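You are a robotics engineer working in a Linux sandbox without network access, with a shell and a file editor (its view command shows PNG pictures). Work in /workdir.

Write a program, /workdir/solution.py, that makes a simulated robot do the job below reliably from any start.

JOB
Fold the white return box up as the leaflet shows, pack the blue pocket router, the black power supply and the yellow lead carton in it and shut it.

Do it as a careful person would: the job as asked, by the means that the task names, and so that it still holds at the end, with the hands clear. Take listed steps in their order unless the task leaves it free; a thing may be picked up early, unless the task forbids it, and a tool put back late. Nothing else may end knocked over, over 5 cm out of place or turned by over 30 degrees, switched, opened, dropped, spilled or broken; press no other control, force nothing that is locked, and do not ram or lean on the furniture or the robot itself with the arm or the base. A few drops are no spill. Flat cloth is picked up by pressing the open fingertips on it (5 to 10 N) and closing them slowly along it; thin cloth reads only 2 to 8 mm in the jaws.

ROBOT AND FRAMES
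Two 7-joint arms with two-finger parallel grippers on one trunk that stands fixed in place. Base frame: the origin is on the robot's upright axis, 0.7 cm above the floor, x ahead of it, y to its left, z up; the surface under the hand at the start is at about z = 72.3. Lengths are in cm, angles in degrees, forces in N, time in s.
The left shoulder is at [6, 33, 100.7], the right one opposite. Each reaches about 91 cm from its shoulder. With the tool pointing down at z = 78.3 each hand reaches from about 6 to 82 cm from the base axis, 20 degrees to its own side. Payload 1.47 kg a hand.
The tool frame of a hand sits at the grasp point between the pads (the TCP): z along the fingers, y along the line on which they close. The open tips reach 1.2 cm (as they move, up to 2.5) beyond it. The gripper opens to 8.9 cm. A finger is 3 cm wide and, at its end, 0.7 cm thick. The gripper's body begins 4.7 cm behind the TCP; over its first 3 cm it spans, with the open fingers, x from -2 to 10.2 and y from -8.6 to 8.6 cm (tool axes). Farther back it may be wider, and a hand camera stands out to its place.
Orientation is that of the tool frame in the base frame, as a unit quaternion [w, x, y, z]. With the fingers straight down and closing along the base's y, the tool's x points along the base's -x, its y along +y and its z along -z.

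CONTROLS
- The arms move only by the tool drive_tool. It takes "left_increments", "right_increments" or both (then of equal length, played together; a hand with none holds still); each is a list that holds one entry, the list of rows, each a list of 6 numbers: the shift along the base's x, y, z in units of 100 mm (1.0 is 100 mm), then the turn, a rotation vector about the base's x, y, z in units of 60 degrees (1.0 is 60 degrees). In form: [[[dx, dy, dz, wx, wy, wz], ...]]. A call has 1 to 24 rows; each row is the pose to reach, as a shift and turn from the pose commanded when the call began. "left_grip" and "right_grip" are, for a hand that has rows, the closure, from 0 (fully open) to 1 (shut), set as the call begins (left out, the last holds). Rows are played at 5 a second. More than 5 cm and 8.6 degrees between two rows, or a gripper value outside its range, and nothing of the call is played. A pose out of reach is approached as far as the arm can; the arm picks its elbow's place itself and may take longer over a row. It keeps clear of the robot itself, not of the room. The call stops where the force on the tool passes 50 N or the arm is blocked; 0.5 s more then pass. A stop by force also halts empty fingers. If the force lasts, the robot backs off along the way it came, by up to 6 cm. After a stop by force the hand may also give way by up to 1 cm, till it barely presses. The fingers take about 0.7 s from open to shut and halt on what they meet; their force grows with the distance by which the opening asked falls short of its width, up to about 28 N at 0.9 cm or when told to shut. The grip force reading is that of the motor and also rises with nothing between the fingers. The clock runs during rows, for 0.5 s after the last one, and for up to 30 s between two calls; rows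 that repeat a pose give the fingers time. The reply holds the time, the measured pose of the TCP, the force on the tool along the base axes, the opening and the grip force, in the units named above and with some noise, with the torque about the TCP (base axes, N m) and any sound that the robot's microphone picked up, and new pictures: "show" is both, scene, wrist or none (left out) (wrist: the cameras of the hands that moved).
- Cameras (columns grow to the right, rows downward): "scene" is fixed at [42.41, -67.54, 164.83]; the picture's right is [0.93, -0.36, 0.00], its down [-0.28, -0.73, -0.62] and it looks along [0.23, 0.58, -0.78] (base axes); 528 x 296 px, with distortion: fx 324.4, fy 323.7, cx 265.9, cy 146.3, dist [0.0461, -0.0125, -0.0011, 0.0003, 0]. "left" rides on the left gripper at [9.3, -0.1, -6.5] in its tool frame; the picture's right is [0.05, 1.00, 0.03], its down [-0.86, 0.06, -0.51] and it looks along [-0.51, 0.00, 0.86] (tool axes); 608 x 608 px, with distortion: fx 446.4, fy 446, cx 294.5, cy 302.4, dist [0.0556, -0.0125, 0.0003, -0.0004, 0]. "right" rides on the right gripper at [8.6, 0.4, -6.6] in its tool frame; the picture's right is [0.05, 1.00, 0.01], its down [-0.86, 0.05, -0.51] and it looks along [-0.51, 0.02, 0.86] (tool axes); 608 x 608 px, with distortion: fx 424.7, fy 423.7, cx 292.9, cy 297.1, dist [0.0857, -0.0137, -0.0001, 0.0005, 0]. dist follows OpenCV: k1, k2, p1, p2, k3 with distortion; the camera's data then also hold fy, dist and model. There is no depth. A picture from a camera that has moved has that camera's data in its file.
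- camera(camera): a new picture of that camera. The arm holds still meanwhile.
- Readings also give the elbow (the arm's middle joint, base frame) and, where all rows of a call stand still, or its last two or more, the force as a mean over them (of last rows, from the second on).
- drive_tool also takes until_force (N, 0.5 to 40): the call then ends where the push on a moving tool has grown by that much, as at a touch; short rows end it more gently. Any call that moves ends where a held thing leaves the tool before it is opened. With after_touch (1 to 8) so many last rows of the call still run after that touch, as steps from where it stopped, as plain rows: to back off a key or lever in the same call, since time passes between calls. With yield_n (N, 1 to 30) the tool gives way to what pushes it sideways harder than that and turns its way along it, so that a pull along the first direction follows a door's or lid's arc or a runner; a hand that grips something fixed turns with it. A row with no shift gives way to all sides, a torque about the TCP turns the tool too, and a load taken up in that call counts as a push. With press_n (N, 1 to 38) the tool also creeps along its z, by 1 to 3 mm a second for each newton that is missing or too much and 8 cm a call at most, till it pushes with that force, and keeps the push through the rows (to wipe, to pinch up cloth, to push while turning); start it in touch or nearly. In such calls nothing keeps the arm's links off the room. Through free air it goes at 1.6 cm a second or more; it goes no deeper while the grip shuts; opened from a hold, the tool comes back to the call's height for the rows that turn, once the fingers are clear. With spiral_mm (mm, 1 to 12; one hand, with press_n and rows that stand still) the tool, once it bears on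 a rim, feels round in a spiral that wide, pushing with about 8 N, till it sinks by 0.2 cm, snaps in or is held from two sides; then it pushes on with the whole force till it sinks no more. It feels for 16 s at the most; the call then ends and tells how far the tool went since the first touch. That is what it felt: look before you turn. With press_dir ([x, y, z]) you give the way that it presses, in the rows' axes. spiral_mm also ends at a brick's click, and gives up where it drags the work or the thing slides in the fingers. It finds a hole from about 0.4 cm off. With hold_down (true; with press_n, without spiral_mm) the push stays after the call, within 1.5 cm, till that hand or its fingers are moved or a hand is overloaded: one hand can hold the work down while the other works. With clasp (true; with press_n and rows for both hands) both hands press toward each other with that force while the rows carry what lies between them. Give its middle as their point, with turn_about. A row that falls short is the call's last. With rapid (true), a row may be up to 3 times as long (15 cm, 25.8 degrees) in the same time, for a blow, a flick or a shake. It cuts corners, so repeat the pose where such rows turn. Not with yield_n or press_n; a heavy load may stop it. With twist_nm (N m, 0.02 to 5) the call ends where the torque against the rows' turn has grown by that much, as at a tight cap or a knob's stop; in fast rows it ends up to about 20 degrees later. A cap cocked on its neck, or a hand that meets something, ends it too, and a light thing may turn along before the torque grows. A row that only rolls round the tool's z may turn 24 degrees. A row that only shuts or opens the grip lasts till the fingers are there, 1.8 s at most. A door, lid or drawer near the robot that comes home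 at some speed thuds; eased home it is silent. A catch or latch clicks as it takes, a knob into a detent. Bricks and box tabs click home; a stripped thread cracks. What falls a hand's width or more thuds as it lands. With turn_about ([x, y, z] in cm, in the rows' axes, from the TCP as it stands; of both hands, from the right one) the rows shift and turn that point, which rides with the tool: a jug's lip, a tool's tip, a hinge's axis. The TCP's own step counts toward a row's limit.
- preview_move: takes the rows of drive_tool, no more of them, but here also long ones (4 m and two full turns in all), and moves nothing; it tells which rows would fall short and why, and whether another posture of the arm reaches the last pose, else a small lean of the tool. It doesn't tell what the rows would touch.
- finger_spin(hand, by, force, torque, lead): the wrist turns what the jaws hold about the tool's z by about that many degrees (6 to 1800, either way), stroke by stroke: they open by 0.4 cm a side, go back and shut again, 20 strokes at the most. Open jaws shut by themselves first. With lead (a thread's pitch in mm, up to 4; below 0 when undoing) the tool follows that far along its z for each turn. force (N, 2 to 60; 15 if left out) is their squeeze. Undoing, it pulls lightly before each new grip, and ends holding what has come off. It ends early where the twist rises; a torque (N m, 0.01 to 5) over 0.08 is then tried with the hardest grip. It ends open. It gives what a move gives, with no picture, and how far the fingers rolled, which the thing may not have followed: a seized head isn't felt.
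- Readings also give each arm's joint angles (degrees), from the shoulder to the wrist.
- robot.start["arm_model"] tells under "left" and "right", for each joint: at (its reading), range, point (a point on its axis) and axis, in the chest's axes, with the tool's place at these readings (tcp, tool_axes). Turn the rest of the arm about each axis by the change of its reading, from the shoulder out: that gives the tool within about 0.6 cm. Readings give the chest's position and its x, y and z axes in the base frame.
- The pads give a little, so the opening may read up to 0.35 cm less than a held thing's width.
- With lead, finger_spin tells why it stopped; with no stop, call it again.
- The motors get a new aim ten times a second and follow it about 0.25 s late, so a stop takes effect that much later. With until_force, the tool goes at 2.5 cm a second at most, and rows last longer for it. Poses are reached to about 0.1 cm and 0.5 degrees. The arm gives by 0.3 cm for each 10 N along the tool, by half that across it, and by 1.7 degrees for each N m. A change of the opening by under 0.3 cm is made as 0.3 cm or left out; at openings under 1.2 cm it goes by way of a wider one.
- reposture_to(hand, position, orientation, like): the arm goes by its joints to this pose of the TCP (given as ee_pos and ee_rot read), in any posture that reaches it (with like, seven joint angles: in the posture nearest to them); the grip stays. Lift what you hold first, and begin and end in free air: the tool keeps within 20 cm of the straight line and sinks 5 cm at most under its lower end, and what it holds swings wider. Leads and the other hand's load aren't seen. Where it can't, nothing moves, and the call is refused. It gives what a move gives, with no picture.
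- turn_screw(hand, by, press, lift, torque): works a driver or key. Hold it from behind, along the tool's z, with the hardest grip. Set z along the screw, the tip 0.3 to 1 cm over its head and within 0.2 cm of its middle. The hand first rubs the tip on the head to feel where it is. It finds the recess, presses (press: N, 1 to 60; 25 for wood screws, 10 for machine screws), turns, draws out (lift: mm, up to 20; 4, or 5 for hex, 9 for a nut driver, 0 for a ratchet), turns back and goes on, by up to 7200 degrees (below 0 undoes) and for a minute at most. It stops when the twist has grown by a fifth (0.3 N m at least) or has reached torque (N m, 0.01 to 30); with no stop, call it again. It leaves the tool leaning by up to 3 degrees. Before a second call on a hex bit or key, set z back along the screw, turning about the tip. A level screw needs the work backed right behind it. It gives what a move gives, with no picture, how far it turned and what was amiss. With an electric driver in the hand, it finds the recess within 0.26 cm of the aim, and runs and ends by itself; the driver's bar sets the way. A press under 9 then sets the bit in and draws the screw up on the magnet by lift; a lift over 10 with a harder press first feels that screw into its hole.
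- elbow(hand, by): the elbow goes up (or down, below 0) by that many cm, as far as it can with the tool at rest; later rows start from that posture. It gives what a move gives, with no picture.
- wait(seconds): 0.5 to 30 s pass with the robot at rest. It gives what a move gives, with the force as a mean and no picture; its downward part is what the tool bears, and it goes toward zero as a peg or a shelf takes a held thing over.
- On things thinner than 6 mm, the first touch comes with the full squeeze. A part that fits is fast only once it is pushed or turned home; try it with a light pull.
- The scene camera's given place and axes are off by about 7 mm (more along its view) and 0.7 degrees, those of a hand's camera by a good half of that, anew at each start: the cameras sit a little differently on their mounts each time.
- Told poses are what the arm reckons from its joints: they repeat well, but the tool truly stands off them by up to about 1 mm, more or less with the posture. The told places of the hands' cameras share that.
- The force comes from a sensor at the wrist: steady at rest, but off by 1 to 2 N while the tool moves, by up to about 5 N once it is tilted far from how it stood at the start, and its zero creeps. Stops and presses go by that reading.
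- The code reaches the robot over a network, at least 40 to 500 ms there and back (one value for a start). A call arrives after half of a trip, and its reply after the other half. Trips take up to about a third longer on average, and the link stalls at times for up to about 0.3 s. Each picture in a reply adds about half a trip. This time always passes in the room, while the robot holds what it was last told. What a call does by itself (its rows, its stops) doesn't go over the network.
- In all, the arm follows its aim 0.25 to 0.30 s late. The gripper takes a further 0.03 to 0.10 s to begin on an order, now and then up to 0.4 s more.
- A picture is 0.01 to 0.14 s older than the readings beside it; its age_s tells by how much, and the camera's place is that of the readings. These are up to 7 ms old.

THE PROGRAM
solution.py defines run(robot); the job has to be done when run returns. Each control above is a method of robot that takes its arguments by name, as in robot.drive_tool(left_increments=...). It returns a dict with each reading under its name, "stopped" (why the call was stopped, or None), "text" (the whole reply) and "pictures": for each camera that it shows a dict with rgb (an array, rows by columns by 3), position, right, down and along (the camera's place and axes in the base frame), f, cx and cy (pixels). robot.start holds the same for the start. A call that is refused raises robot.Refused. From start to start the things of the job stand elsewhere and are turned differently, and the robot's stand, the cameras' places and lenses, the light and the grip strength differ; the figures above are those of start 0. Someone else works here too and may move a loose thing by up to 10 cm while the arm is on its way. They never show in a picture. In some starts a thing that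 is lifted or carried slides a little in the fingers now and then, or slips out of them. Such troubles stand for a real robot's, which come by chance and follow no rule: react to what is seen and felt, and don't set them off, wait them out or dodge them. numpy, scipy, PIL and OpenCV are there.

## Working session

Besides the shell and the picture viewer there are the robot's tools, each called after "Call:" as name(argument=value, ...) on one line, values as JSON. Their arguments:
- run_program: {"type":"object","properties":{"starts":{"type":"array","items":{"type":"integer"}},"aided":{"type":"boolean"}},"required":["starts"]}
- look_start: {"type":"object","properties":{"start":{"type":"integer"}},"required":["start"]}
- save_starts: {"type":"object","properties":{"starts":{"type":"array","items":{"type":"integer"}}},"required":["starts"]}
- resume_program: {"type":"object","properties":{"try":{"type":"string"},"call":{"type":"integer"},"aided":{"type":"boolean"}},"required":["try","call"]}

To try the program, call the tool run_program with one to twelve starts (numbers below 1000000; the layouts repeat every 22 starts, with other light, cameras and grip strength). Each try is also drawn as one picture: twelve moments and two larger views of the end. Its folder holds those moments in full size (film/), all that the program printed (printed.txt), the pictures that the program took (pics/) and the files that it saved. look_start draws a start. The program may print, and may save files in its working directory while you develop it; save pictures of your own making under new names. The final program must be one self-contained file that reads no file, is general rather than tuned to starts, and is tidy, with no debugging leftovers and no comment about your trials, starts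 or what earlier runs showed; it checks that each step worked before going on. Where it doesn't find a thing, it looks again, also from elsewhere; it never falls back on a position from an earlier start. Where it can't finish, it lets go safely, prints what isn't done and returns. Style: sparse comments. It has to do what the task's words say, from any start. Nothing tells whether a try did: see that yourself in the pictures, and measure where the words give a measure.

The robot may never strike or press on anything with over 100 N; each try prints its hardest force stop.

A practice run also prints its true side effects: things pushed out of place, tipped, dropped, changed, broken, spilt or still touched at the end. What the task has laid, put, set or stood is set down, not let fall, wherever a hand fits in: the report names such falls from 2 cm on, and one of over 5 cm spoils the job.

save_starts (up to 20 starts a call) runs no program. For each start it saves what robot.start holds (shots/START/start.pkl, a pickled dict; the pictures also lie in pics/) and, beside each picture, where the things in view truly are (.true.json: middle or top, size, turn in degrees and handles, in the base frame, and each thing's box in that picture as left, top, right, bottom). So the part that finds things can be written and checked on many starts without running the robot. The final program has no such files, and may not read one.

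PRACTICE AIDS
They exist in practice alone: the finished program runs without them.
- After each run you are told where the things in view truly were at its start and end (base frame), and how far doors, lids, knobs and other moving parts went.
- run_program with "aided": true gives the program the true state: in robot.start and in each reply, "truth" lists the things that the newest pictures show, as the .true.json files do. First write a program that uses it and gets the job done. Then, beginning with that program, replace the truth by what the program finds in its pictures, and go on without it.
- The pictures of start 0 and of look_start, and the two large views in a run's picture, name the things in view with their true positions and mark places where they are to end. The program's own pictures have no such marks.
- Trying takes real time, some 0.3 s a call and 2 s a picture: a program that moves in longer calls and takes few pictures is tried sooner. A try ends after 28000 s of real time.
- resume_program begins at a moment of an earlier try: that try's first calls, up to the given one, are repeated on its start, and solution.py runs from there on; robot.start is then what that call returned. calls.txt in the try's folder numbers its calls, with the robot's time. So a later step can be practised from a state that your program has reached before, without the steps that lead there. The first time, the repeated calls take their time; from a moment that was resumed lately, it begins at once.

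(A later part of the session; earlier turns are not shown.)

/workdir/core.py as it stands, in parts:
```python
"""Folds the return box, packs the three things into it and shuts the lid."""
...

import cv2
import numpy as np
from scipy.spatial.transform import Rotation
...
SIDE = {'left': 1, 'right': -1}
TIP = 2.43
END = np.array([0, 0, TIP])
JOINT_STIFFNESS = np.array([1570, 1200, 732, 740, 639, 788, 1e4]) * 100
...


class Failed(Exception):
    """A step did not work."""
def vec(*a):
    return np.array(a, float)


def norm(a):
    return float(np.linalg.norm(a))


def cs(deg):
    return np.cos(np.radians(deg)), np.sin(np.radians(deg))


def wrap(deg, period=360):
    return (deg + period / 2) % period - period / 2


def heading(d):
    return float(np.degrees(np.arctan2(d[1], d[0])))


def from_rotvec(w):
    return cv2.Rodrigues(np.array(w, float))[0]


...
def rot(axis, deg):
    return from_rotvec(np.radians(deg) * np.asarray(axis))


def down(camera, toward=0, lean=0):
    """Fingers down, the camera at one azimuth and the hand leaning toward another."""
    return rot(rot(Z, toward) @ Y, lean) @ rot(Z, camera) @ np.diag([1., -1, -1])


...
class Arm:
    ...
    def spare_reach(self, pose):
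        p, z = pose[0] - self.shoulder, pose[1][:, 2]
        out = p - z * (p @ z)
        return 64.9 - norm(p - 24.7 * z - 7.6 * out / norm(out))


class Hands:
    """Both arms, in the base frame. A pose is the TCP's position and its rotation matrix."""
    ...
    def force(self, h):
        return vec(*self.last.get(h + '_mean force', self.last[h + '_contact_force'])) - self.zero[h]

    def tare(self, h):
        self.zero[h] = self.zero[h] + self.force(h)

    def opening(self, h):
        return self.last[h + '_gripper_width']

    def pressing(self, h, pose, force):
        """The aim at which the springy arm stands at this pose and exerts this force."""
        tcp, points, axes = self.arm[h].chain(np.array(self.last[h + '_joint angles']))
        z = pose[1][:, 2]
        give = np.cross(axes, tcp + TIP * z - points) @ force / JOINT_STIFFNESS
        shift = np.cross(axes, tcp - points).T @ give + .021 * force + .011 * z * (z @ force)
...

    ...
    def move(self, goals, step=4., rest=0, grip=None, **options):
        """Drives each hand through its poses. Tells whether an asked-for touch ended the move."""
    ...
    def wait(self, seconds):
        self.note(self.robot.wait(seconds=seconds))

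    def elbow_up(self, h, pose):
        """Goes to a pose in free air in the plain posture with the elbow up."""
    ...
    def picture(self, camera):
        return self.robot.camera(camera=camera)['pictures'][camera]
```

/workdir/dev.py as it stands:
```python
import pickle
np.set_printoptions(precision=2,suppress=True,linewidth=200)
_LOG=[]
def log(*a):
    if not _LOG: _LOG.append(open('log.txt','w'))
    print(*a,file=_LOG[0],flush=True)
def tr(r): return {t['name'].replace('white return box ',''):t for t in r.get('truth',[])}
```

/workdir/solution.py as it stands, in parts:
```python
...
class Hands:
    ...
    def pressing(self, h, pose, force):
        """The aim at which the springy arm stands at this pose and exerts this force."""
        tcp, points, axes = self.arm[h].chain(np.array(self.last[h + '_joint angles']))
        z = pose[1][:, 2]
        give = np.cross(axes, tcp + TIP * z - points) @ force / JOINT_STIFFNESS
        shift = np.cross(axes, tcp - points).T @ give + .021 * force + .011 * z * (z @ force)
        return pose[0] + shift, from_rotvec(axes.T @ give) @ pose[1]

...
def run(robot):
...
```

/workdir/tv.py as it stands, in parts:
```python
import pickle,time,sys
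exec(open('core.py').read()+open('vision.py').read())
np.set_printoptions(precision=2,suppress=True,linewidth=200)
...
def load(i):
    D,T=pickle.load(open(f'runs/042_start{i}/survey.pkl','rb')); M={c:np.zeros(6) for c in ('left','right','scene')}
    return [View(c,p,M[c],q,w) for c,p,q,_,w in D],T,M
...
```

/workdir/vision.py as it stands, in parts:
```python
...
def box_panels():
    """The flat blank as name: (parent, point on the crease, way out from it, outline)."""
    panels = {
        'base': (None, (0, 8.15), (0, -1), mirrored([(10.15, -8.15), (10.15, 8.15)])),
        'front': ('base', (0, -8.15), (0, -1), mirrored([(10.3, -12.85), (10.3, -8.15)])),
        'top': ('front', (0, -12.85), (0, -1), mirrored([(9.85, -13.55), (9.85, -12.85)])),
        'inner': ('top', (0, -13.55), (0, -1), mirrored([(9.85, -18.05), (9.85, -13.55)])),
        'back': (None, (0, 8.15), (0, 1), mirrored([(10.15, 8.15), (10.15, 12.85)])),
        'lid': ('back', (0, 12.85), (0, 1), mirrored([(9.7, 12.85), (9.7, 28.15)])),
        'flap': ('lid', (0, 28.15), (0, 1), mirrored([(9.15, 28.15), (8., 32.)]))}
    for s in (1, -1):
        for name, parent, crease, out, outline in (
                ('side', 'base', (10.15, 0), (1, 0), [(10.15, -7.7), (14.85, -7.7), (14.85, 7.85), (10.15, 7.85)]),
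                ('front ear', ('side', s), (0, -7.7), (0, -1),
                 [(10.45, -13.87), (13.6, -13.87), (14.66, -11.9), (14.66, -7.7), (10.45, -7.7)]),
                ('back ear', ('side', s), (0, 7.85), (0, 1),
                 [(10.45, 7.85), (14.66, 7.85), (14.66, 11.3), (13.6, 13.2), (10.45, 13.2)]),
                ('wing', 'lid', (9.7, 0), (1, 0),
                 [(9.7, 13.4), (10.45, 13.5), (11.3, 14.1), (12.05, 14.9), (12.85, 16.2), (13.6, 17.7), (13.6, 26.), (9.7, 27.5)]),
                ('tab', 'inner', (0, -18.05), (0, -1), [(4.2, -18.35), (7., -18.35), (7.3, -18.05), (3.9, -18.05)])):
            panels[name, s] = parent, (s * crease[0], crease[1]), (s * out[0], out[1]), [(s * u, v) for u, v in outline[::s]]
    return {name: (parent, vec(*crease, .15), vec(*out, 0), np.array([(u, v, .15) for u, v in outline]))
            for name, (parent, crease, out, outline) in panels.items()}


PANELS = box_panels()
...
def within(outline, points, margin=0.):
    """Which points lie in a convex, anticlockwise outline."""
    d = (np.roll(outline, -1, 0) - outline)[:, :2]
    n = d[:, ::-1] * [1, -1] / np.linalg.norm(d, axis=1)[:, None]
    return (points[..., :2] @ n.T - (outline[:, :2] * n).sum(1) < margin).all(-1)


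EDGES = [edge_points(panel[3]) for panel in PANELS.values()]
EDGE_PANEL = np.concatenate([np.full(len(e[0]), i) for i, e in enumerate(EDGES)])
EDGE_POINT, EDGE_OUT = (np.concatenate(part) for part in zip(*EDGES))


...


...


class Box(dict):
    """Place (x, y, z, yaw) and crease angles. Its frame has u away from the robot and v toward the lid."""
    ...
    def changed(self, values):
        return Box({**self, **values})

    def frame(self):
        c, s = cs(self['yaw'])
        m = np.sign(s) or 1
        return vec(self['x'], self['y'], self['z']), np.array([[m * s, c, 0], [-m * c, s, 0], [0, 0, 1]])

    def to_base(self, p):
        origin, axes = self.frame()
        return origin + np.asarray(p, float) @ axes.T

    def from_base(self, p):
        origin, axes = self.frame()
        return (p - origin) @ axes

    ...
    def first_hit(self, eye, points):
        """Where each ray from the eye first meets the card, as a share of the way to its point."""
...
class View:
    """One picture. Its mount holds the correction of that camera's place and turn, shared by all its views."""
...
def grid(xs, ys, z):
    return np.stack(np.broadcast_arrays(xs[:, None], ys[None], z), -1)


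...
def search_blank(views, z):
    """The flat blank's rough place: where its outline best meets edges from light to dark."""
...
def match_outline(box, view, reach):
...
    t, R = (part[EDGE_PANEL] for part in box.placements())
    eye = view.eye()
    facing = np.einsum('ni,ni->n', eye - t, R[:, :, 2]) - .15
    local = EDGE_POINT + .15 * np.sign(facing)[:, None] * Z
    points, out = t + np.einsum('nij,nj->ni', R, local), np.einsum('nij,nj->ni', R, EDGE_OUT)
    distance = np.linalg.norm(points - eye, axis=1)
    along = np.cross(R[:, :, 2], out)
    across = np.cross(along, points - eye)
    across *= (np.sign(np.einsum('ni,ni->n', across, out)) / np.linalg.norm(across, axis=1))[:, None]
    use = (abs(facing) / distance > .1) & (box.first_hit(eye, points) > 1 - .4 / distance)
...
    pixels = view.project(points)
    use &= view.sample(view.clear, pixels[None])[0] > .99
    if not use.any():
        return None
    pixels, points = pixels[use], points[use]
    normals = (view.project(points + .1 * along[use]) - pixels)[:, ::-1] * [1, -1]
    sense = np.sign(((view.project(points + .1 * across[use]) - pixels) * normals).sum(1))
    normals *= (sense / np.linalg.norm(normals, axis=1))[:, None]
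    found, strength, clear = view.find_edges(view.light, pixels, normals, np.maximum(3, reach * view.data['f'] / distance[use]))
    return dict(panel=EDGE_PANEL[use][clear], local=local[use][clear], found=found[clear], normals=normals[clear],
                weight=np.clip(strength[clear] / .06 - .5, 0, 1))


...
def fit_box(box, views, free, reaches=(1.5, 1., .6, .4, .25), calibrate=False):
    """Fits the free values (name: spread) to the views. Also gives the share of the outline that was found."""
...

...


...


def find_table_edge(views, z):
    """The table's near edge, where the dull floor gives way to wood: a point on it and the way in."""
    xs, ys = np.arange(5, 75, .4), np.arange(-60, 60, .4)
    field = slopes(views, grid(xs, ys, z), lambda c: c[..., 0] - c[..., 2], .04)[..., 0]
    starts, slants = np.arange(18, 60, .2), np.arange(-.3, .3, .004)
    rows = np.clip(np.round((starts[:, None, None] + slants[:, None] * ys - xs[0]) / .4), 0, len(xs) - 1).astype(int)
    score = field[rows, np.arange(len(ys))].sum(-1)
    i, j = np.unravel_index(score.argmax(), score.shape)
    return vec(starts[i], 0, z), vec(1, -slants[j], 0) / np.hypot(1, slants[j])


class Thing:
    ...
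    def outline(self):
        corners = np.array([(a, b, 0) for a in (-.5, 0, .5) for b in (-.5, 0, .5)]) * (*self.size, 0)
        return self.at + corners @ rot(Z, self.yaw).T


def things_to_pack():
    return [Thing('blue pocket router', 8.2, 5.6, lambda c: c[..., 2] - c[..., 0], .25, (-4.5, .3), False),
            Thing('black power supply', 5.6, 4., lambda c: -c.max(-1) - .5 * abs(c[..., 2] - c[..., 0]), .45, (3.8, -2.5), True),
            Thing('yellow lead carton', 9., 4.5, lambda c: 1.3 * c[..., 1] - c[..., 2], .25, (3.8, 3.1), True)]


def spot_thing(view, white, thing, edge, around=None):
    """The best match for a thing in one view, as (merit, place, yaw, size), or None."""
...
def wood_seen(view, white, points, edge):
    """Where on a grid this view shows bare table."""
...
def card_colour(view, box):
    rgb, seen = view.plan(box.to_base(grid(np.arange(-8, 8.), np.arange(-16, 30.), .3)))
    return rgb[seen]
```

```bash
cd /workdir && ls -la job.py B 2>&1 | head; python3 - <<'E'
s=open('vision.py').read()
s=s.replace("'back': ('base', (0, 8.15)","'back': (None, (0, 8.15)")
s=s.replace('''EDGE_POINT, EDGE_OUT = (np.concatenate(part) for part in zip(*EDGES))
''','''EDGE_POINT, EDGE_OUT = (np.concatenate(part) for part in zip(*EDGES))


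def on_crease(name, points):
    creases = [(crease, out) for other, (parent, crease, out, _) in PANELS.items() if name in (other, parent)]
    return np.any([abs((points - crease) @ out) < .01 for crease, out in creases], 0)


EDGE_CUT = ~np.concatenate([on_crease(name, e[0]) for name, e in zip(PANELS, EDGES)])
''')
s=s.replace('''    """Pairs the box's outline against its background with edges in the picture."""''','''    """Pairs the box's outline, and the dark cut edges of its raised panels, with edges in the picture."""''')
s=s.replace('''    for beyond in (.3, .7):
        use &= np.isinf(box.first_hit(eye, points + beyond * across))
''','''    outline = np.all([np.isinf(box.first_hit(eye, points + beyond * across)) for beyond in (.3, .7)], 0)
    end_on = np.einsum('ni,ni->n', eye - points, out) / distance > .5
    use &= outline | (EDGE_CUT & end_on & (points[:, 2] > box['z'] + 1.5))
''')
s=s.replace('''def find_table_edge(''','''def support(box, views, reach=.35):
    """How well the views bear a box out: edges found, less edges missed."""
    matches = [match_outline(box, view, reach) for view in views]
    return sum((match['weight'] - .6).sum() for match in matches if match)


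def likeliest(box, views, options):
    return max((box.changed(option) for option in options), key=lambda other: support(other, views))


def find_table_edge(''')
open('vision.py','w').write(s)
s=open('core.py').read()
s=s.replace('''import cv2
import numpy''','''from collections import namedtuple

import cv2
import numpy''')
s=s.replace('''        return pose[0] + shift, from_rotvec(axes.T @ give) @ pose[1]''','''        share = MOST_GIVE / max(norm(shift), MOST_GIVE)
        return pose[0] + share * shift, from_rotvec(share * axes.T @ give) @ pose[1]''')
s=s.replace("* 100\n","* 100\nMOST_GIVE = 2.8\n",1)
open('core.py','w').write(s)
E
cat > job.py <<'E'
Way = namedtuple('Way', 'point turn contact force', defaults=(END, None))
CAMERA_EDGE, BACK_EDGE = END + 1.5 * X, END - 1.5 * X
CARD = .3
PLACE = {'x': 2, 'y': 2, 'yaw': 5}


def arc(hinge, out, angle, radius, turn, contact, inward=0, onward=0):
    """A finger on the underside of a panel that stands at this angle, pushing toward its hinge and round it."""
    c, s = cs(angle)
    along, normal = c * out + s * Z, c * Z - s * out
    return Way(hinge + radius * along - CARD / 2 * normal, turn, contact, onward * normal - inward * along)


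def on_inner_wall(front, angle, radius, turn, contact, inward=0, onward=0):
    (c, s), (c2, s2) = cs(front), cs(front + min(90, .75 * angle))
    hinge = PANELS['front'][1] + 4.7 * vec(0, -c, s) + .7 * vec(0, -c2, s2)
    return arc(hinge, -Y, front + angle, radius, turn, contact, inward, onward)


def on_lid(back, angle, radius, turn, onward=0):
    (c, s), (c2, s2) = cs(back), cs(back + angle)
    normal = vec(0, -s2, c2)
    hinge = PANELS['back'][1] + 4.7 * vec(0, c, s) - (abs(normal @ turn) @ (1.5, .47, 0)) * normal
    return arc(hinge, Y, back + angle, radius, turn, END, 0, onward)


class Bench:
    """Looks and moves in the box's frame. The fore hand works at the front wall, the rear hand at the lid."""

    def __init__(self, robot):
        self.hands = Hands(robot)
        self.mounts = {h: np.zeros(6) for h in SIDE}
        self.box = self.edge = self.fore = self.rear = self.held = None
        self.white = {}

    def view(self, h, picture=None):
        return View(h, picture or self.hands.picture(h), self.mounts[h], self.hands.pose(h), self.hands.opening(h))

    def pose(self, h, way):
        axes = self.box.frame()[1]
        flip = np.diag([1, SIDE[self.rear], 1])
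        turn = axes @ way.turn @ flip
        pose = self.box.to_base(way.point) - turn @ flip @ way.contact, turn
        return pose if way.force is None else self.hands.pressing(h, pose, axes @ way.force)

    def at(self, h, contact=END):
        position, turn = self.hands.pose(h)
        return self.box.from_base(position + turn @ (contact * (1, SIDE[self.rear], 1)))

    def felt(self, h):
        return self.hands.force(h) @ self.box.frame()[1]

    def go(self, h, *ways, **options):
        """Moves one hand; the other, if it holds the box, braces against the push."""
        goals = {h: [self.pose(h, way) for way in ways]}
        if self.held and self.held[0] != h:
            other, hold = self.held
            pushes = [0 if way.force is None else .7 * way.force * (1, 1, 0) for way in ways]
            goals[other] = [self.pose(other, hold._replace(force=hold.force - push)) for push in pushes]
        return self.hands.move(goals, **options)

    def go_both(self, fore, rear, **options):
        return self.hands.move({h: [self.pose(h, way) for way in ways] for h, ways in ((self.fore, fore), (self.rear, rear))},
                               **options)

    def rise(self, h, height, step=2.5):
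        position, turn = self.hands.aim[h]
        short = self.box['z'] + height - (position + turn @ END)[2]
        if short > 0:
            self.hands.move({h: [(position + short * Z, turn)]}, step=step)

    def outward(self, h, lean=0):
        azimuth = 90 if h == self.rear else -90
        return down(azimuth, azimuth, lean)

    def hold(self, h, u, v, force=32, lean=25, start=9):
        way = Way(vec(u, v, CARD), self.outward(h, lean), CAMERA_EDGE)
        self.go(h, *[way._replace(point=(u, v, z)) for z in (start, 1.2)], step=2.5, rest=2)
        self.hands.tare(h)
        self.held = h, way._replace(force=-force * Z)
        self.go(h, way, self.held[1], step=.4, rest=2)
        if self.felt(h)[2] < force / 3:
            raise Failed('the holding hand does not feel the box')

    def release(self, height=9):
        if self.held:
            (h, way), self.held = self.held, None
            self.go(h, way._replace(force=None), step=.5)
            self.rise(h, height, 1.5)

    def look(self, sweep=None):
        """Measures the box anew. Each crease in sweep is first tried at its given angles."""
        height = 17 if self.box['back'] < 10 else 22
        spots = {self.fore: (0, -12, 17), self.rear: (0, 27, height)}
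        free = [h for h in SIDE if not (self.held and self.held[0] == h)]
        for h in free:
            self.rise(h, spots[h][2] - 6)
        self.hands.move({h: [self.pose(h, Way(spots[h], self.outward(h)))] for h in free}, rest=2)
        views = [self.view(h) for h in SIDE]
        old = box = self.box
        creases = {name: 12 for name in PANELS if box[name] or name in (sweep or {})}
        box = fit_box(box, views, PLACE, (2., 1.2, .6))[0]
        for name, angles in (sweep or {}).items():
            box = likeliest(box, views, [{name: angle} for angle in angles])
        self.box, share = fit_box(box, views, {**PLACE, **creases}, (.8, .5, .35, .25))
        self.share = share
        if self.held:
            h, way = self.held
            self.held = h, way._replace(point=self.box.from_base(old.to_base(way.point)),
                                        turn=self.box.frame()[1].T @ old.frame()[1] @ way.turn)
        return views


class Folder(Bench):
    def survey(self):
        """Finds the blank and the table's edge, and trues the cameras up on the blank."""
        hands = self.hands
        views = [self.view(h, hands.last['pictures'][h]) for h in SIDE]
        for h, s in SIDE.items():
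            hands.elbow_up(h, (vec(55, 38 * s, 113), down(90 * s, -90 * s, 12)))
        hands.move({h: [hands.aim[h]] for h in SIDE}, grip=1, rest=3)
        views += [self.view(h) for h in SIDE]
        loose = {'x': 3, 'y': 3, 'z': 1, 'yaw': 5}
        box = fit_box(search_blank(views, 73), views, loose, calibrate=True)[0]
        middle = np.minimum(box.to_base(8 * Y), (56, 99, 99))
        for ahead, aside, height, camera in ((0, 18, 20, 90), (6, 14, 22, 10)):
            hands.move({h: [(middle + vec(ahead, aside * s, height), down(camera * s))] for h, s in SIDE.items()}, rest=2)
            views += [self.view(h) for h in SIDE]
        self.box, share = fit_box(box, views, loose, calibrate=True)
        if share < .5:
            raise Failed('the flat box was not found')
        self.rear, self.fore = ('left', 'right') if cs(self.box['yaw'])[1] > 0 else ('right', 'left')
        self.edge = find_table_edge(views[2:], self.box['z'])
        hands.move({h: [(middle + vec(0, 20 * s, 20), down(90 * s))] for h, s in SIDE.items()})
        self.feel_height()
        self.box = fit_box(self.box, views, PLACE, (.6, .4, .25), calibrate=True)[0]
        self.edge = find_table_edge(views[2:], self.box['z'])
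        self.white = {h: np.median(np.concatenate([card_colour(view, self.box) for view in views if view.name == h]), 0)
                      for h in SIDE}
        return views

    def depth(self, point):
        return (point - self.edge[0]) @ self.edge[1]

    def spare(self, h, point):
        return self.hands.arm[h].spare_reach((point + END, down(0)))

    def feel_height(self):
        h = self.fore
        point = max((self.box.to_base((u, v, CARD)) for u in (-6, 0) for v in (-6, 0, 6)),
                    key=lambda p: min(self.spare(h, p), self.depth(p)))
        turn = down(90 * SIDE[h])
        self.hands.move({h: [(point + END + z * Z, turn) for z in (8, 1.8)]}, rest=2)
        if not self.hands.move({h: [(point + END - 1.8 * Z, turn)]}, step=.15, until_force=3):
            raise Failed('the flat box was not felt')
        touch = self.hands.pose(h)[0]
        self.hands.move({h: [(touch + .6 * Z, turn)]}, rest=2)
        self.hands.tare(h)
        self.hands.move({h: [(touch, turn), self.hands.pressing(h, (touch, turn), -7 * Z)]}, step=.3, rest=2)
        self.box['z'] = self.hands.pose(h)[0][2] - TIP - CARD + .02
        self.rise(h, 8)

    def working_place(self):
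        """Square to the table's edge and within reach, the near flaps either over the edge or well clear of it."""
        corner, inward = self.edge
        side = SIDE[self.rear]
        now = self.depth(self.box.to_base(0 * Z))
        depths = [min(now + .5, 20)] if now > 16 and corner[0] < 33 else np.arange(11, 5.9, -.5)
        for depth in depths:
            x, y, z = corner + depth * inward + (-9 * side - depth * inward[1]) * np.cross(Z, inward)
            box = Box(x=x, y=y, z=z, yaw=heading(inward) + 90 * side)
            if min(self.spare(h, box.to_base(p)) for h, p in ((self.fore, (16, 0, 0)), (self.rear, (14, 12, 0)))) > 1.2:
                break
        return box

    def drag_path(self, goal, steps=8):
        middle, end = self.box.to_base(7 * Y), goal.to_base(7 * Y)
        path = []
        for t in np.linspace(0, 1, steps + 1):
            yaw = self.box['yaw'] + t * wrap(goal['yaw'] - self.box['yaw'])
            x, y, _ = middle + t * (end - middle) - 7 * rot(Z, yaw) @ X
            path.append(self.box.changed({'x': x, 'y': y, 'yaw': yaw}))
        return path

    def drag(self, goal):
        """Slides the flat blank under two fingertips."""
        path = self.drag_path(goal)
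        tracks = {}
        for h, vs in ((self.fore, range(-15, 1, 3)), (self.rear, range(29, 16, -3))):
            def merit(spot):
                points = [box.to_base(spot) for box in path]
                return min(4, *[min(self.spare(h, p), self.depth(p) - 1) for p in points]) + .03 * abs(spot[1] - 7) - .01 * abs(spot[0])
            spot = max(((u, v, CARD) for u in (-6, -3, 0, 3, 6) for v in vs), key=merit)
            turn = down(90 * SIDE[h], 90 * SIDE[h], 5)
            tracks[h] = [(box.to_base(spot) - turn @ CAMERA_EDGE, turn) for box in path]
        self.hands.move({h: [(track[0][0] + z * Z, track[0][1]) for z in (8, 1)] for h, track in tracks.items()})
        self.hands.move({h: [self.hands.pressing(h, track[0], -8 * Z)] for h, track in tracks.items()}, step=.4, rest=1)
        self.hands.move({h: [self.hands.pressing(h, b, 2.8 * (b[0] - a[0]) / (norm(b[0] - a[0]) + .01) - 8 * Z)
                             for a, b in zip(track, track[1:])] for h, track in tracks.items()}, step=.8, rest=2)
        self.hands.move({h: [(self.hands.pose(h)[0] + 2 * Z, track[-1][1])] for h, track in tracks.items()}, step=1)
        self.box = goal

    def catch_edge(self, h, edge, out, turn, contact):
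        """Sets a fingertip on the table beside a cut edge and slides it against that edge. Tells where it is."""
        def way(point, force=None):
            return Way(point, turn, contact, force)

        self.go(h, way(edge + .8 * out + 8 * Z), way(edge + .8 * out + Z), rest=2)
        self.hands.tare(h)
        for z in (-.2, -.4, -.6):
            self.go(h, way(edge + .8 * out + z * Z), step=.4, rest=2)
            if self.felt(h)[2] > 3 or self.at(h, contact)[2] < -.25:
                break
        on_table = self.felt(h)[2] > 3
        edge = edge + .1 * out + self.at(h, contact)[2] * Z
        for _ in range(4):
            glide, push = self.pose(h, way(edge, (-2 * Z - out) * on_table)), self.pose(h, way(edge, -2 * Z * on_table - 6 * out))
            push[0][2] = min(glide[0][2], push[0][2])
            self.hands.move({h: [glide, push]}, step=.3, rest=2)
            edge = edge + out * ((self.at(h, contact) - edge) @ out)
            if self.felt(h) @ out > .55 * self.felt(h)[2] + 2:
                break
        self.go(h, way(edge, -6 * out - 7 * Z * on_table), step=.3, rest=2)
        return edge + out * ((self.at(h, contact) - edge) @ out)

    def prise(self, h, hinge, out, length, turn, contact, top=35, inward=19, onward=6):
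        """Lifts a flat panel by friction on its cut edge, until it stays a little off the table."""
        edge = hinge * (1, 1, 0) + length * out
        hinge = hinge + self.catch_edge(h, edge, out, turn, contact) - edge
        self.go(h, *[arc(hinge, out, a, length, turn, contact, min(inward, 9 + .7 * a), onward * min(1, a / 17))
                     for a in (0, 2, 4, 6, 9, 12, 15, *range(20, top + 1, 5))], rest=2)
        self.go(h, arc(hinge, out, top - 15, length, turn, contact, 8), arc(hinge, out, top - 18, length + .6, turn, contact), step=.4)
        return hinge * (1, 1, 0) + CARD / 2 * Z

    def fold(self, h, name, hinge, length, turn, contact, top, push, dwell=0):
        """Folds a side, wing or flap far enough over for it to spring back to where it belongs."""
        out, start = PANELS[name][2], self.box[name]
        ramp = 0
        if start < 7 and self.depth(self.box.to_base(hinge + length * out)) < -1.2:
            start, ramp = -2, 22
        elif start < 7:
            hinge, start = self.prise(h, hinge, out, length, rot(np.cross(out, Z), 1) @ turn, contact), 9
        else:
            start = min(max(start - 4, 9), 80)

        def on_edge(a, gap=0, inward=0, onward=0):
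            lean = rot(np.cross(Z, out), np.interp(a, (30, 70), (ramp, 0)))
            return arc(hinge + gap * out, out, a, length, lean @ turn, contact - (.5 if ramp else .6) * Z, inward, onward)

        entry = on_edge(start, .7 if start == 9 else 1.6)
        if self.at(h)[2] > 5:
            self.go(h, entry._replace(point=entry.point * (1, 1, 0) + 9 * Z))
        self.go(h, entry, step=2, rest=2)
        self.hands.tare(h)
        self.go(h, *[on_edge(a, 0, 7 - .06 * a, min(4, .2 * (a - start))) for a in (start, *np.arange(start + 5, 88, 10), 90)],
                step=1, rest=2)
        over = [arc(hinge, out, a, length - .75, turn, contact, 0, 3) for a in np.arange(100, top, 10)]
        self.go(h, *over, arc(hinge, out, top, length - .8, turn, contact, 0, push), rest=2)
        if dwell:
            self.hands.wait(dwell)
        self.go(h, *[arc(hinge, out, a, length - .5, turn, contact) for a in np.arange(top - 15, 85, -15)],
                arc(hinge, out, 80, length + .3, turn, contact), arc(hinge, out, 85, length + 4, turn, contact))

    def fold_side(self, s):
        name = 'side', s
        for attempt in range(5):
            if self.box[name] > 81:
                return
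            self.hold(self.rear, -3 * s, 3)
            self.fold(self.fore, name, PANELS[name][1], 4.7, down(-90), END + .47 * s * Y, 150 + 3 * attempt, 8 + 2 * attempt, 18)
            self.release()
            self.box.update({name: 86, ('front ear', s): -11, ('back ear', s): -11})
            self.look({name: range(0, 110, 5)})
        raise Failed('a side does not stay up')

    def fold_ear(self, end, s):
        name = end + ' ear', s
        _, hinge, out, _ = PANELS[name]
        h = self.fore if end == 'front' else self.rear

        def way(a, z=.9, gap=0):
            c, sine = cs(a)
            along, normal = c * out - s * sine * X, s * c * X + sine * out
            turn = down(heading(out) + np.clip(wrap(heading(normal) - heading(out)), -48, 48))
            reach = max(abs(normal @ turn) @ (1.5, .47, 0), abs(normal @ turn) @ (.85, 1.25, 0))
            return Way(vec(10.15 * s, hinge[1], z) + 4 * along + (reach + CARD / 2 + gap) * normal, turn)

        for attempt in range(4):
            if self.box[name] > 72:
                return
            start = max(self.box[name] - 10, 0)
            self.go(h, way(start, 9, 2.3), way(start, 5.5, 2.3))
            self.go(h, way(start, .9, 2.3), step=1.2)
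            self.go(h, *[way(a) for a in (*np.arange(start, 155, 12), 158 + 3 * attempt)], step=1.5, rest=2 + 15 * attempt)
            self.go(h, way(135), way(115), way(95), way(75), way(65), way(65, 9))
            self.box[name] = 84
            self.look({name: range(-15, 125, 5)})
        raise Failed('an ear does not stay in')

    def fold_ears(self):
        for end, h, v in (('front', self.rear, 5.5), ('back', self.fore, -5)):
            self.hold(h, 0, v, 25)
            for s in (1, -1):
                self.fold_ear(end, s)
            self.release()
        self.look()

    def fold_front(self):
        """Raises the front wall, rolls its top and inner wall over the ears and clicks the tabs home."""
        h, inner = self.fore, on_inner_wall
        self.hold(self.rear, 0, 5.5, lean=30)
        self.prise(h, PANELS['top'][1], -Y, 5.22, down(-90), BACK_EDGE, 60, 14, 4)
        self.go(h, arc(PANELS['top'][1], -Y, 20, 6.2, down(-90), BACK_EDGE), rest=1)
        turn, contact = down(-90, -90, 12), BACK_EDGE - Z
        self.go(h, inner(0, 22, 5.3, turn, contact), *[inner(front, a, 4.55, turn, contact, 3, push)
                                                      for front, a, push in ((0, 22, 0), (3, 28, 1), (10, 38, 2))], step=.5)
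        self.go(h, *[inner(front, 48, 4.55, down(-90, -90, 15 - .3 * front), contact, 2, 2) for front in (20, 30, 40)])
        turn = down(-90)
        self.go(h, *[inner(front, 50, 3.55, turn, BACK_EDGE, 0, 2) for front in (50, 60, 70, 80, 86)], rest=2)
        self.go(h, *[inner(89, a, radius, turn, BACK_EDGE, 0, push) for a, radius, push in
                     ((50, 2.5, 3), (50, 1.4, 4), (60, 1.2, 7), (70, 1.2, 9), (80, 1.2, 10), (90, 1.2, 14))], step=.3, rest=2)
        self.go(h, Way((0, -6.25, 5), turn, BACK_EDGE, -18 * Z), rest=4)
        turn = down(-90, 90, 3)
        self.go(h, inner(90, 80, 0, turn, CAMERA_EDGE), inner(90, 85, 2, turn, CAMERA_EDGE))
        self.go(h, *[inner(90, a, radius, turn, CAMERA_EDGE, 0, 4) for a, radius in
                     ((105, 2.6), (120, 3.4), (135, 3.4), (140, 3.6), (140, 4.3), (150, 4.3))], step=.5, rest=2)
        self.hands.heard = ''
        self.go(h, *[Way((0, v, z), turn, CAMERA_EDGE, vec(0, -12, 2)) for v, z in
                     ((-5.7, 1.2), (-5.9, 1.5), (-6.1, 1.7), (-6.4, 1.9), (-6.7, 2), (-7, 2.1), (-7.3, 2.1), (-7.4, 1.6))],
                step=.2, rest=2)
        turn = down(-90)
        self.go(h, Way((0, -3, 2), turn), Way((0, -4, 7), turn), Way((0, -7.8, 7), turn), Way((0, -7.8, 5.8), turn), step=2)
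        self.go(h, Way((0, -7.8, 5.05), turn, END, -22 * Z), step=.3, rest=3)
        self.go(h, Way((0, -7.8, 6), turn), step=.6)
        self.release()
        self.box.update({'front': 90, 'top': 92, 'inner': 87, **{(name, s): 90 for name in ('side', 'front ear') for s in (1, -1)}})
        self.look()
        if 'click' not in self.hands.heard:
            raise Failed('the front wall has not clicked home')

    def raise_back(self):
        h, hinge = self.rear, PANELS['back'][1]
        for _ in range(4):
            if self.box['flap'] > 10:
                break
            self.hold(self.fore, 0, 17, lean=20, start=11)
            self.prise(h, PANELS['flap'][1], Y, 3.8, down(90, 90, -1), BACK_EDGE, 45)
            self.go(h, Way((0, 35, 6), down(90)))
            self.release(11)
            self.look({'flap': range(0, 45, 5)})
        self.hold(self.fore, 0, -3, 15, 15)
        turn = down(90, 90, 5)
        self.go(h, Way((0, 32.8, 8), turn, BACK_EDGE), Way((0, 32.8, 2), turn, BACK_EDGE))
        self.go(h, Way((0, 32.6, .45), turn, BACK_EDGE), Way((0, 31.8, .45), turn, BACK_EDGE, -2 * Y), step=.4, rest=2)
        self.go(h, *[arc(hinge, Y, a, 23.6, down(90, 90, lean), BACK_EDGE - up * Z, inward, 1) for a, lean, up, inward in
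                     ((3, 8, .6, 3), (5, 18, .6, 3), (8, 26, .6, 3), (11, 33, .8, 2), (14, 36, 1.4, 2), (18, 38, 2, 2),
                      (22, 35, 2.5, 2), *[(a, 30, 3, 2) for a in range(30, 60, 5)])], rest=2)
        turn = down(90, 90, 30)
        self.go(h, *[on_lid(a, 10, 22 - .1 * a, turn, 1) for a in range(50, 93, 6)], rest=2)
        self.go(h, *[on_lid(a, 0, radius, turn) for a, radius in ((95, 14), (87, 14), (79, 14), (71, 14), (65, 22), (50, 23), (35, 24), (30, 27))])
        self.release()
        self.box.update({'back': 33, 'lid': 4})
        self.look({'back': range(0, 60, 2)})

    def fold_lid_edges(self):
        """Rocks the box back onto its lid, so that the wings and the flap can be folded on the table."""
        h, turn = self.rear, self.outward(self.fore, 20)
        self.go_both([Way((0, 8, 17), turn, CAMERA_EDGE), Way((-3, 18, 14), turn, CAMERA_EDGE)], [Way((0, 34, 22), down(90))] * 2)
        self.go(self.fore, Way((-3, 18, 1.2), turn, CAMERA_EDGE), step=1)
        self.box.update({'base': self.box['back'] - 3, 'back': 0, 'lid': 0})
        for s in (1, -1):
            name = 'wing', s
            self.hold(self.fore, -3 * s, 18, lean=20, start=1.2)
            self.look()
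            for attempt in range(5):
                if self.box[name] > 88:
                    break
                self.fold(h, name, PANELS[name][1] + 22 * Y, 3.9, down(90), END - .47 * s * Y, 172, 5, 2 + 6 * attempt)
                self.box[name] = 92
                self.look({name: range(0, 120, 5)})
            self.release(1.2)
        self.hold(self.fore, 0, 17, lean=20, start=1.2)
        self.look()
        self.fold(h, 'flap', PANELS['flap'][1], 3.8, down(90, 90, 1), BACK_EDGE, 125, 4)
        self.look({'flap': range(0, 100, 5)})
        self.go(h, Way((0, 35, 24), down(90)))
        self.release(2)
        self.go(self.fore, Way((0, 12, 18), turn, CAMERA_EDGE), step=1.5)
        self.box.update({'back': self.box['base'] - 2, 'base': 0, 'lid': 2})
        self.look({'back': range(10, 50, 2)})

    def shut_lid(self):
        """The fore hand holds the front wall down and is the funnel that leads the flap in behind it."""
        def guard(lean):
            c, s = cs(.35 * lean)
            return Way(vec(0, -8.3, 5), down(-90, -90, lean), END - .2 * X, 20 * vec(0, s, -c))

        h, hinge = self.rear, PANELS['back'][1]
        loose = guard(30)._replace(force=None)
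        self.go(self.fore, loose._replace(point=(0, -9, 10)), loose._replace(point=(0, -8.4, 5.6)))
        self.go(self.fore, loose, guard(30), step=.4, rest=2)
        turn, contact = down(90, 90, 33), BACK_EDGE - 2 * Z
        start = self.box['back'] + .76 * self.box['lid']
        self.go(h, Way((0, 35, 24), turn), arc(hinge, Y, start, 27, turn, contact), arc(hinge, Y, start, 23, turn, contact))
        self.go(h, arc(hinge, Y, start, 20.15, turn, contact, 2), step=.5)
        self.go(h, *[arc(hinge, Y, a, 20.05, turn, contact, 2, 1) for a in np.arange(start, 58, 5)], rest=2)
        self.go(h, *[on_lid(a, 8, 13, turn, 1) for a in range(54, 91, 6)], rest=2)
        self.go(h, *[on_lid(90, a, 13 - .04 * a, turn, 1) for a in range(16, 53, 6)], rest=2)
        self.hands.tare(h)
        for a, lean in ((60, 30), (65, 30), (66, 20), (67, 12), (70, 6), (74, 6), (78, 6), (81, 6)):
            self.go_both([guard(lean)], [on_lid(90, a, 10.5, turn, 1)], step=1, rest=2)
            if norm(self.felt(h)) > 15:
                raise Failed('the lid jams')
        self.go(self.fore, *[Way(p, guard(6).turn) for p in ((0, -8.5, 5.4), (0, -11, 5.6), (0, -17, 10))], step=1)
        for a, push in ((86, 2), (90, 3), (92, 6)):
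            self.go(h, on_lid(90, a, 10.5, turn, push), step=.4, rest=2)
        self.hands.wait(20)
        self.go(h, Way((0, -2, 10), turn), Way((0, 6, 16), turn), step=1)
        self.box.update({'back': 89, 'lid': 93, 'flap': 86})
        self.look({'lid': range(40, 100, 3)})
E
```

```text
ls: cannot access 'job.py': No such file or directory
ls: cannot access 'B': No such file or directory
```

```bash
cd /workdir && cat > pack.py <<'E'
OVERVIEWS = (55, 30), (45, 42), (60, 16), (38, 24)
TABLE_GRID = np.arange(15, 105.), np.arange(-70, 71.)


def closure(opening):
    return 1 - opening / 8.9


def tip_length(opening):
    return np.sqrt(5.5 ** 2 - (opening / 2 - .9) ** 2) - 3


class Packer(Folder):
    def __init__(self, robot):
        super().__init__(robot)
        self.things = things_to_pack()
        self.room = None

    def notice(self, thing, views, around=None):
        found = [spot_thing(view, self.white[view.name], thing, self.edge, around) for view in views]
        best = max(filter(None, found), key=lambda match: match[0], default=None)
        if best:
            _, thing.at, thing.yaw, thing.size = best
        return bool(best)

    def overview(self, x, y):
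        for h in SIDE:
            self.rise(h, 18)
        self.hands.move({h: [(vec(x, s * y, self.box['z'] + 35), down(0, 180, 28))] for h, s in SIDE.items()}, grip=1, rest=2)
        return [self.view(h) for h in SIDE]

    def search(self, thing):
        if not any(self.notice(thing, self.overview(*place)) for place in OVERVIEWS):
            raise Failed(f'the {thing.name} was not found')

    def find_things(self, views):
        """Finds the three things, and maps how far each place on the table is from anything else that stands there."""
        views = views[2:] + self.overview(*OVERVIEWS[0]) + self.overview(*OVERVIEWS[1])
        points = grid(*TABLE_GRID, self.box['z'])
        free = np.any([wood_seen(view, self.white[view.name], points, self.edge) for view in views], 0) | (self.depth(points) < 2)
        for panel in PANELS.values():
            free |= within(panel[3], self.box.from_base(points), 2)
        for thing in self.things:
            if not self.notice(thing, views):
                self.search(thing)
            free |= np.linalg.norm(points - thing.at, axis=-1) < 8
        free = cv2.morphologyEx(np.uint8(free), cv2.MORPH_CLOSE, np.ones((3, 3)))
        self.room = cv2.distanceTransform(free, cv2.DIST_L2, 5)

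    def room_at(self, point):
        return self.room[tuple(int(np.clip(round(p - axis[0]), 0, len(axis) - 1)) for p, axis in zip(point, TABLE_GRID))]

    def hand_for(self, point):
        return max(SIDE, key=lambda h: self.spare(h, point))

    def over_lid(self, points, margin):
        u, v, _ = self.box.from_base(points).T
        return self.box['back'] > 10 and np.any((abs(u) < 10 + margin) & (v > 15 - margin) & (v < 28 + margin))

    def camera_for(self, h, point, yaw):
        """The better of the two ways to turn the hand, for the wrist's range and for the camera's room."""
        bearing = heading(point - self.hands.arm[h].shoulder)

        def cost(azimuth):
            camera, roll = point + 10 * rot(Z, azimuth) @ X, abs(wrap(azimuth - bearing))
            return 100 * (roll > 160) + 30 * self.over_lid(camera, 4) - 3 * min(self.room_at(camera), 6) + roll / 60

        return min((yaw, yaw + 180), key=cost)

    def travel(self, h, pose, grip):
        """Takes an empty hand over the box to a pose, with the other hand out of its way."""
        other = 'left' if h == 'right' else 'right'
        height = 18 if self.box['back'] > 10 else 9
        for hand in SIDE:
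            self.rise(hand, height)
        aside = vec(46, 34 * SIDE[other], self.box['z'] + 28), down(50 * SIDE[other])
        if norm(self.hands.aim[other][0] - aside[0]) > 1:
            self.hands.move({other: [aside]})
        above = np.maximum(pose[0], (-np.inf, -np.inf, self.box['z'] + height + TIP))
        self.hands.move({h: [(above, pose[1]), pose]}, grip=grip, rest=2)

    def seen_in_place(self, h, thing):
        at, yaw = thing.at, thing.yaw
        if not self.notice(thing, [self.view(h)], at):
            self.search(thing)
            return False
        return norm(thing.at - at) < 2.5 and abs(wrap(thing.yaw - yaw, 180)) < 15

    def pull_closer(self, h, thing):
        """Hooks the shut fingers, leaning, behind a thing that is too far off for an upright grip."""
        arm = self.hands.arm[h]
        radial = rot(Z, heading(thing.at - arm.shoulder)) @ X

        def hook():
            k = max(range(4), key=lambda k: rot(Z, thing.yaw + 90 * k) @ X @ radial)
            away = rot(Z, thing.yaw + 90 * k) @ X
            tip = thing.at + (thing.size[k % 2] / 2 + 3.3) * away + .9 * Z
            for lean in range(10, 46, 2):
                turn = down(self.camera_for(h, thing.at, heading(away) + 90), heading(-radial), lean)
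                if arm.spare_reach((tip - turn @ END + 6 * Z, turn)) > 1:
                    break
            return tip - turn @ END, turn, away

        position, turn, away = hook()
        self.travel(h, (position + 12 * Z - 8 * radial, turn), 1)
        if self.seen_in_place(h, thing):
            position, turn, away = hook()
            pull = (2.5 - self.spare(h, thing.at)) / (away @ radial)
            self.hands.move({h: [(position + 5 * Z, turn)]}, rest=1)
            if not self.hands.move({h: [(position, turn)]}, step=.5, until_force=5):
                self.hands.move({h: [(position - (pull + 1.6) * away, turn)]}, step=.5, until_force=12)
                thing.at = thing.at - pull * away
            self.hands.move({h: [(self.hands.aim[h][0] + away + 8 * Z, turn)]})

    def squeeze(self, h, width):
        """Shuts the jaws step by step until something halts them."""
        for opening in np.arange(width + .5, width - 1.5, -.35):
            self.hands.move({h: [self.hands.aim[h]]}, grip=closure(opening), rest=2)
            if self.hands.opening(h) > opening + .15 and self.hands.last[h + '_gripper_force'] > 12:
                return self.hands.opening(h) < width + 1
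        return False

    def pick(self, thing):
        for _ in range(10):
            h = self.hand_for(thing.at)
            if self.spare(h, thing.at) < .8:
                self.pull_closer(h, thing)
                continue
            camera = self.camera_for(h, thing.at, thing.yaw)
            radial = rot(Z, heading(thing.at - self.hands.arm[h].shoulder)) @ X
            above = thing.at + 13 * Z
            self.travel(h, (above - max(1 - self.spare(h, above), 0) * radial, down(camera)), 0)
            if not self.seen_in_place(h, thing):
                continue
            turn, width = down(camera + wrap(thing.yaw - camera, 180)), thing.size[1]
            grasp = thing.at + (.6 + tip_length(width)) * Z
            self.hands.move({h: [(grasp + 3.2 * Z, turn)]}, grip=closure(width + 2.2), step=3, rest=1)
            if not self.hands.move({h: [(grasp, turn)]}, step=.4, until_force=4) and self.squeeze(h, width):
                return h
            self.hands.move({h: [self.hands.aim[h]]}, grip=closure(self.hands.opening(h) + 1.5), rest=2)
        raise Failed(f'the {thing.name} could not be picked up')

    def put(self, h, thing, place, camera, height):
        """Carries a gripped thing at this height and sets it down."""
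        start, turn = self.hands.aim[h]
        end, final = place + (start[2] - thing.at[2]) * Z, down(camera)
        self.hands.move({h: [(start + height * Z, turn), (end + height * Z, final), (end + min(height, 6.5) * Z, final)]}, step=2.5, rest=1)
        if not self.hands.move({h: [(end + .8 * Z, final)]}, step=.5, until_force=3):
            self.hands.move({h: [(end - .4 * Z, final)]}, step=.12, until_force=2)
        thing.at, thing.yaw = vec(*place[:2], self.box['z']), camera
        self.hands.move({h: [self.hands.aim[h]]}, grip=closure(self.hands.opening(h) + 1), rest=3)
        self.rise(h, 8, 1.5)

    def in_the_way(self, points, goal):
        u, v, _ = goal.from_base(points).T
        if np.any(((abs(u) < 21) & (abs(v - 7.7) < 27.7)) | ((abs(u) < 6) & (abs(v - 7) < 32))):
            return True
        return any(np.any(np.all(abs(box.from_base(points)[:, :2] - (0, 7)) < (16, 26.5), 1)) for box in self.drag_path(goal)[1:])

    def parking_place(self, h, thing, goal):
        shape = 1.25 * (thing.outline() - thing.at)
        places = grid(np.arange(28, 76., 1.5), SIDE[h] * np.arange(10, 53., 1.5), self.box['z']).reshape(-1, 3)
        for place in sorted(places, key=lambda p: norm(p - thing.at)):
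            if (self.depth(place) > 7 and self.room_at(place) > 9 and 4 < self.spare(h, place) < 42
                    and all(norm(place - other.at) > 11 for other in self.things if other is not thing)
                    and not self.in_the_way(place + shape, goal)):
                return place
        raise Failed(f'there is no room to put the {thing.name} aside')

    def clear_table(self, goal, far_ones=False):
        for thing in sorted(self.things, key=lambda thing: -abs(thing.at[1])):
            if self.in_the_way(thing.outline(), goal) or (far_ones and self.spare(self.hand_for(thing.at), thing.at) < 1.5):
                h = self.pick(thing)
                place = self.parking_place(h, thing, goal)
                self.put(h, thing, place, self.camera_for(h, place, thing.yaw), 3.3)
        self.hands.move({h: [self.hands.aim[h]] for h in SIDE}, grip=1)

    def lay_out(self):
        goal = self.working_place()
        self.clear_table(goal)
        for _ in range(6):
            self.look()
            if max(norm(self.box.to_base(v * Y) - goal.to_base(v * Y)) for v in (-10, 25)) < .9:
                break
            self.drag(goal)
        self.clear_table(self.box, True)
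        self.look()

    def pack(self, thing):
        h = self.pick(thing)
        place = self.box.to_base((*thing.slot, CARD))
        camera = heading(self.box.frame()[1] @ (X if thing.across else -Y))
        self.put(h, thing, place, camera, 15 if self.over_lid(np.linspace(thing.at, place, 20), 9) else 6.5)

    def pack_all(self):
        for thing in self.things:
            self.pack(thing)
        for h in SIDE:
            self.rise(h, 18)
        self.hands.move({h: [self.hands.aim[h]] for h in SIDE}, grip=1)
        self.look()


def run(robot):
    job = Packer(robot)
    job.find_things(job.survey())
    job.lay_out()
    for s in (1, -1):
        job.fold_side(s)
    job.fold_ears()
    job.fold_front()
    job.raise_back()
    job.fold_lid_edges()
    job.pack_all()
    job.shut_lid()
E
cat > dev.py <<'E'
import pickle, sys, traceback, base64, zlib
np.set_printoptions(precision=2,suppress=True,linewidth=200)
_LOG={}; _S=dict(n=0,T={},looks=[],job=None)
def log(*a,f='log.txt'):
    if f not in _LOG: _LOG[f]=open(f,'w')
    print(*a,file=_LOG[f],flush=True)
def tr(r): return {t['name'].replace('white return box ',''):t for t in r.get('truth',[])}
TN={'front':'front wall','top':'wall top','inner':'inner wall','back':'back wall','lid':'lid','flap':'lid flap'}
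def tname(job,n):
    if isinstance(n,str): return TN.get(n)
    return ('right ' if n[1]*SIDE[job.rear]>0 else 'left ')+{'wing':'lid wing'}.get(n[0],n[0])
def short(n): return n if isinstance(n,str) else n[0].replace('front ','f').replace('back ','b')+'+-'[n[1]<0]
class Spy:
    def __init__(s,robot): s.r=robot; s.start=robot.start; s.Refused=robot.Refused
    def __getattr__(s,k):
        def call(**a):
            r=getattr(s.r,k)(**a); _S['n']+=1; job=_S['job']
            if k=='camera': _S['T'].update(tr(r)); return r
            fr=[f for f in traceback.extract_stack() if f.name not in ('call','move','go','go_both','wait','traced')][-1]
            t=f"{_S['n']} {fr.name}:{fr.lineno}"
            if job is not None and job.rear:
                old=job.hands.last; job.hands.last=r
                for h,c in ((job.fore,'F'),(job.rear,'B')):
                    if h+'_increments' in a:
                        t+=f" {c}{job.at(h)}{np.round(job.felt(h),1)}"
                        if h+'_grip' in a or r[h+'_gripper_width']>.2: t+=f" g{a.get(h+'_grip',-1):.2f} w{r[h+'_gripper_width']} {r[h+'_gripper_force']}"
                job.hands.last=old
            ex={q:str(v)[:100] for q,v in r.items() if v is not None and q!='t' and not q.startswith(('left_','right_','chest','text','truth','pictures','left joints','right joints','stops so far','stopped '))}
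            log(t,ex or '',f='calls.log')
            if ex and 'as was asked' not in str(ex): log('  !',t,ex)
            return r
        return call
def state(job):
    return base64.b64encode(zlib.compress(pickle.dumps(dict(n=_S['n'],box=dict(job.box),held=job.held and (job.held[0],tuple(job.held[1])),aim=job.hands.aim,zero=job.hands.zero,
        things=[{k:v for k,v in vars(t).items() if k in('at','yaw','size')} for t in job.things],model=_S['model'],**{k:getattr(job,k) for k in ('mounts','edge','fore','rear','white','room')})))).decode()
def report(job,tag):
    T=_S['T']; b=job.box; t=f"{_S['n']} {tag} t{job.hands.last['t']:.0f} q{getattr(job,'share',0):.2f} ({b['x']:.1f},{b['y']:.1f},{b['yaw']:.1f})"
    if 'back wall' in T:
        t+=f" err{-b.from_base(np.array(T['back wall']['pivot']))+(0,8.15,.15)}"
        for n in ('front wall',):
            if n in T: t+=f"{-b.from_base(np.array(T[n]['pivot']))[0]:.2f}"
    old=_S.setdefault('old',{})
    for n in PANELS:
        tv=T.get(tname(job,n),{}).get('now'); v=(round(b[n]),None if tv is None else round(tv)); o=old.get(n,(0,0))
        if abs(v[0]-o[0])>2 or (v[1] is not None and abs(v[1]-(o[1] or 0))>2): t+=f" {short(n)} {v[0]}"+('' if tv is None else f'/{v[1]}'); old[n]=v
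    log(t)
def trace(cls,name,after):
    f=getattr(cls,name)
    def traced(self,*a,**k):
        if name in('look',): _S['T']={}; before=dict(self.box)
        r=f(self,*a,**k); after(self,r,*a,**k)
        if name=='look':
            _S['looks'].append(dict(n=_S['n'],before=before,args=(a,k),after=dict(self.box),T=_S['T'],state=state(self),poses={h:(self.hands.pose(h),self.hands.opening(h)) for h in SIDE}))
            pickle.dump(_S['looks'],open('looks.pkl','wb'))
        return r
    setattr(cls,name,traced)
def after_notice(job,r,thing,views,around=None,**k):
    t=_S['T'].get(thing.name); s=f"  {_S['n']} {thing.name[:5]} {r}"
    if r: s+=f" {thing.at[:2]} {thing.yaw:.0f} {thing.size}"
    if t and r: s+=f" err{(thing.at-t['centre'])[:2]} {wrap(thing.yaw-t['yaw']-90*(t['size'][1]>t['size'][0]),180):.0f}"
    elif t: s+=f" true {t['centre']}"
    log(s,f='log.txt' if not r or len(views)!=2 else 'calls.log')
trace(Bench,'look',lambda job,r,*a,**k:report(job,[f.name for f in traceback.extract_stack() if f.name not in('traced','<lambda>')][-1]))
trace(Folder,'survey',lambda job,r:(report(job,'survey'),log('edge',job.edge[0],round(heading(job.edge[1]),1))))
trace(Packer,'notice',after_notice)
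trace(Packer,'__init__',lambda job,r,robot:_S.update(job=job,model=robot.start['arm_model']))
def restore(robot,blob):
    d=pickle.loads(zlib.decompress(base64.b64decode(blob))); robot.start['arm_model']=d.pop('model'); robot.start.setdefault('chest position',[0,0,100.7])
    robot.start={**robot.start,**robot.r.wait(seconds=.5)}
    job=Packer(robot); _S['n']=d.pop('n')+1; job.box=Box(d.pop('box')); h=d.pop('held'); job.held=h and (h[0],Way(*h[1])); job.hands.aim=d.pop('aim'); job.hands.zero=d.pop('zero')
    for t,v in zip(job.things,d.pop('things')): vars(t).update(v)
    vars(job).update(d); return job
_run=run
def run(robot):
    try:
        if 'BLOB' in globals(): resumed(restore(Spy(robot),BLOB))
        else: _run(Spy(robot))
    except Exception: log(traceback.format_exc()[-700:])
E
cat > B <<'E'
#!/usr/bin/env python3
"./B = final; ./B dev = with tracing; ./B RUNDIRPREFIX N 'code' = resume after the look at call N"
import sys,glob,pickle
a=sys.argv[1:]
s='\n\n'.join(open(f'/workdir/{n}.py').read() for n in ('core','vision','job','pack'))
if a: s+='\n\n'+open('/workdir/dev.py').read()
if len(a)>1:
    d=glob.glob(f'/workdir/runs/{a[0]}*')[0]; L={l['n']:l for l in pickle.load(open(d+'/looks.pkl','rb'))}
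    s+=f"\nBLOB={L[int(a[1])]['state']!r}\ndef resumed(job):\n"+''.join('    '+l+'\n' for l in a[2].split('\n'))
compile(s,'s','exec'); open('/workdir/solution.py','w').write(s)
E
cat > L <<'E'
#!/bin/bash
# ./L [runprefix] [file]
cd /workdir; p=${1:-$(ls runs | tail -1 | cut -c1-3)}
for d in runs/$p*; do echo "## $d $(tail -1 $d/calls.txt | cut -c1-40)"; cat $d/${2:-log.txt} | sed "s/'//g; s/array//g; s/  */ /g; s/\[ /[/g; s/ \]/]/g; s/\([ [-]\)0\./\1./g"; done
E
chmod +x B L; ./B dev; head -5 runs/042_start0/calls.txt
```

```text
1 5.6 s reposture_to
2 11.0 s reposture_to
3 13.2 s drive_tool
4 13.5 s camera
5 13.9 s camera
```

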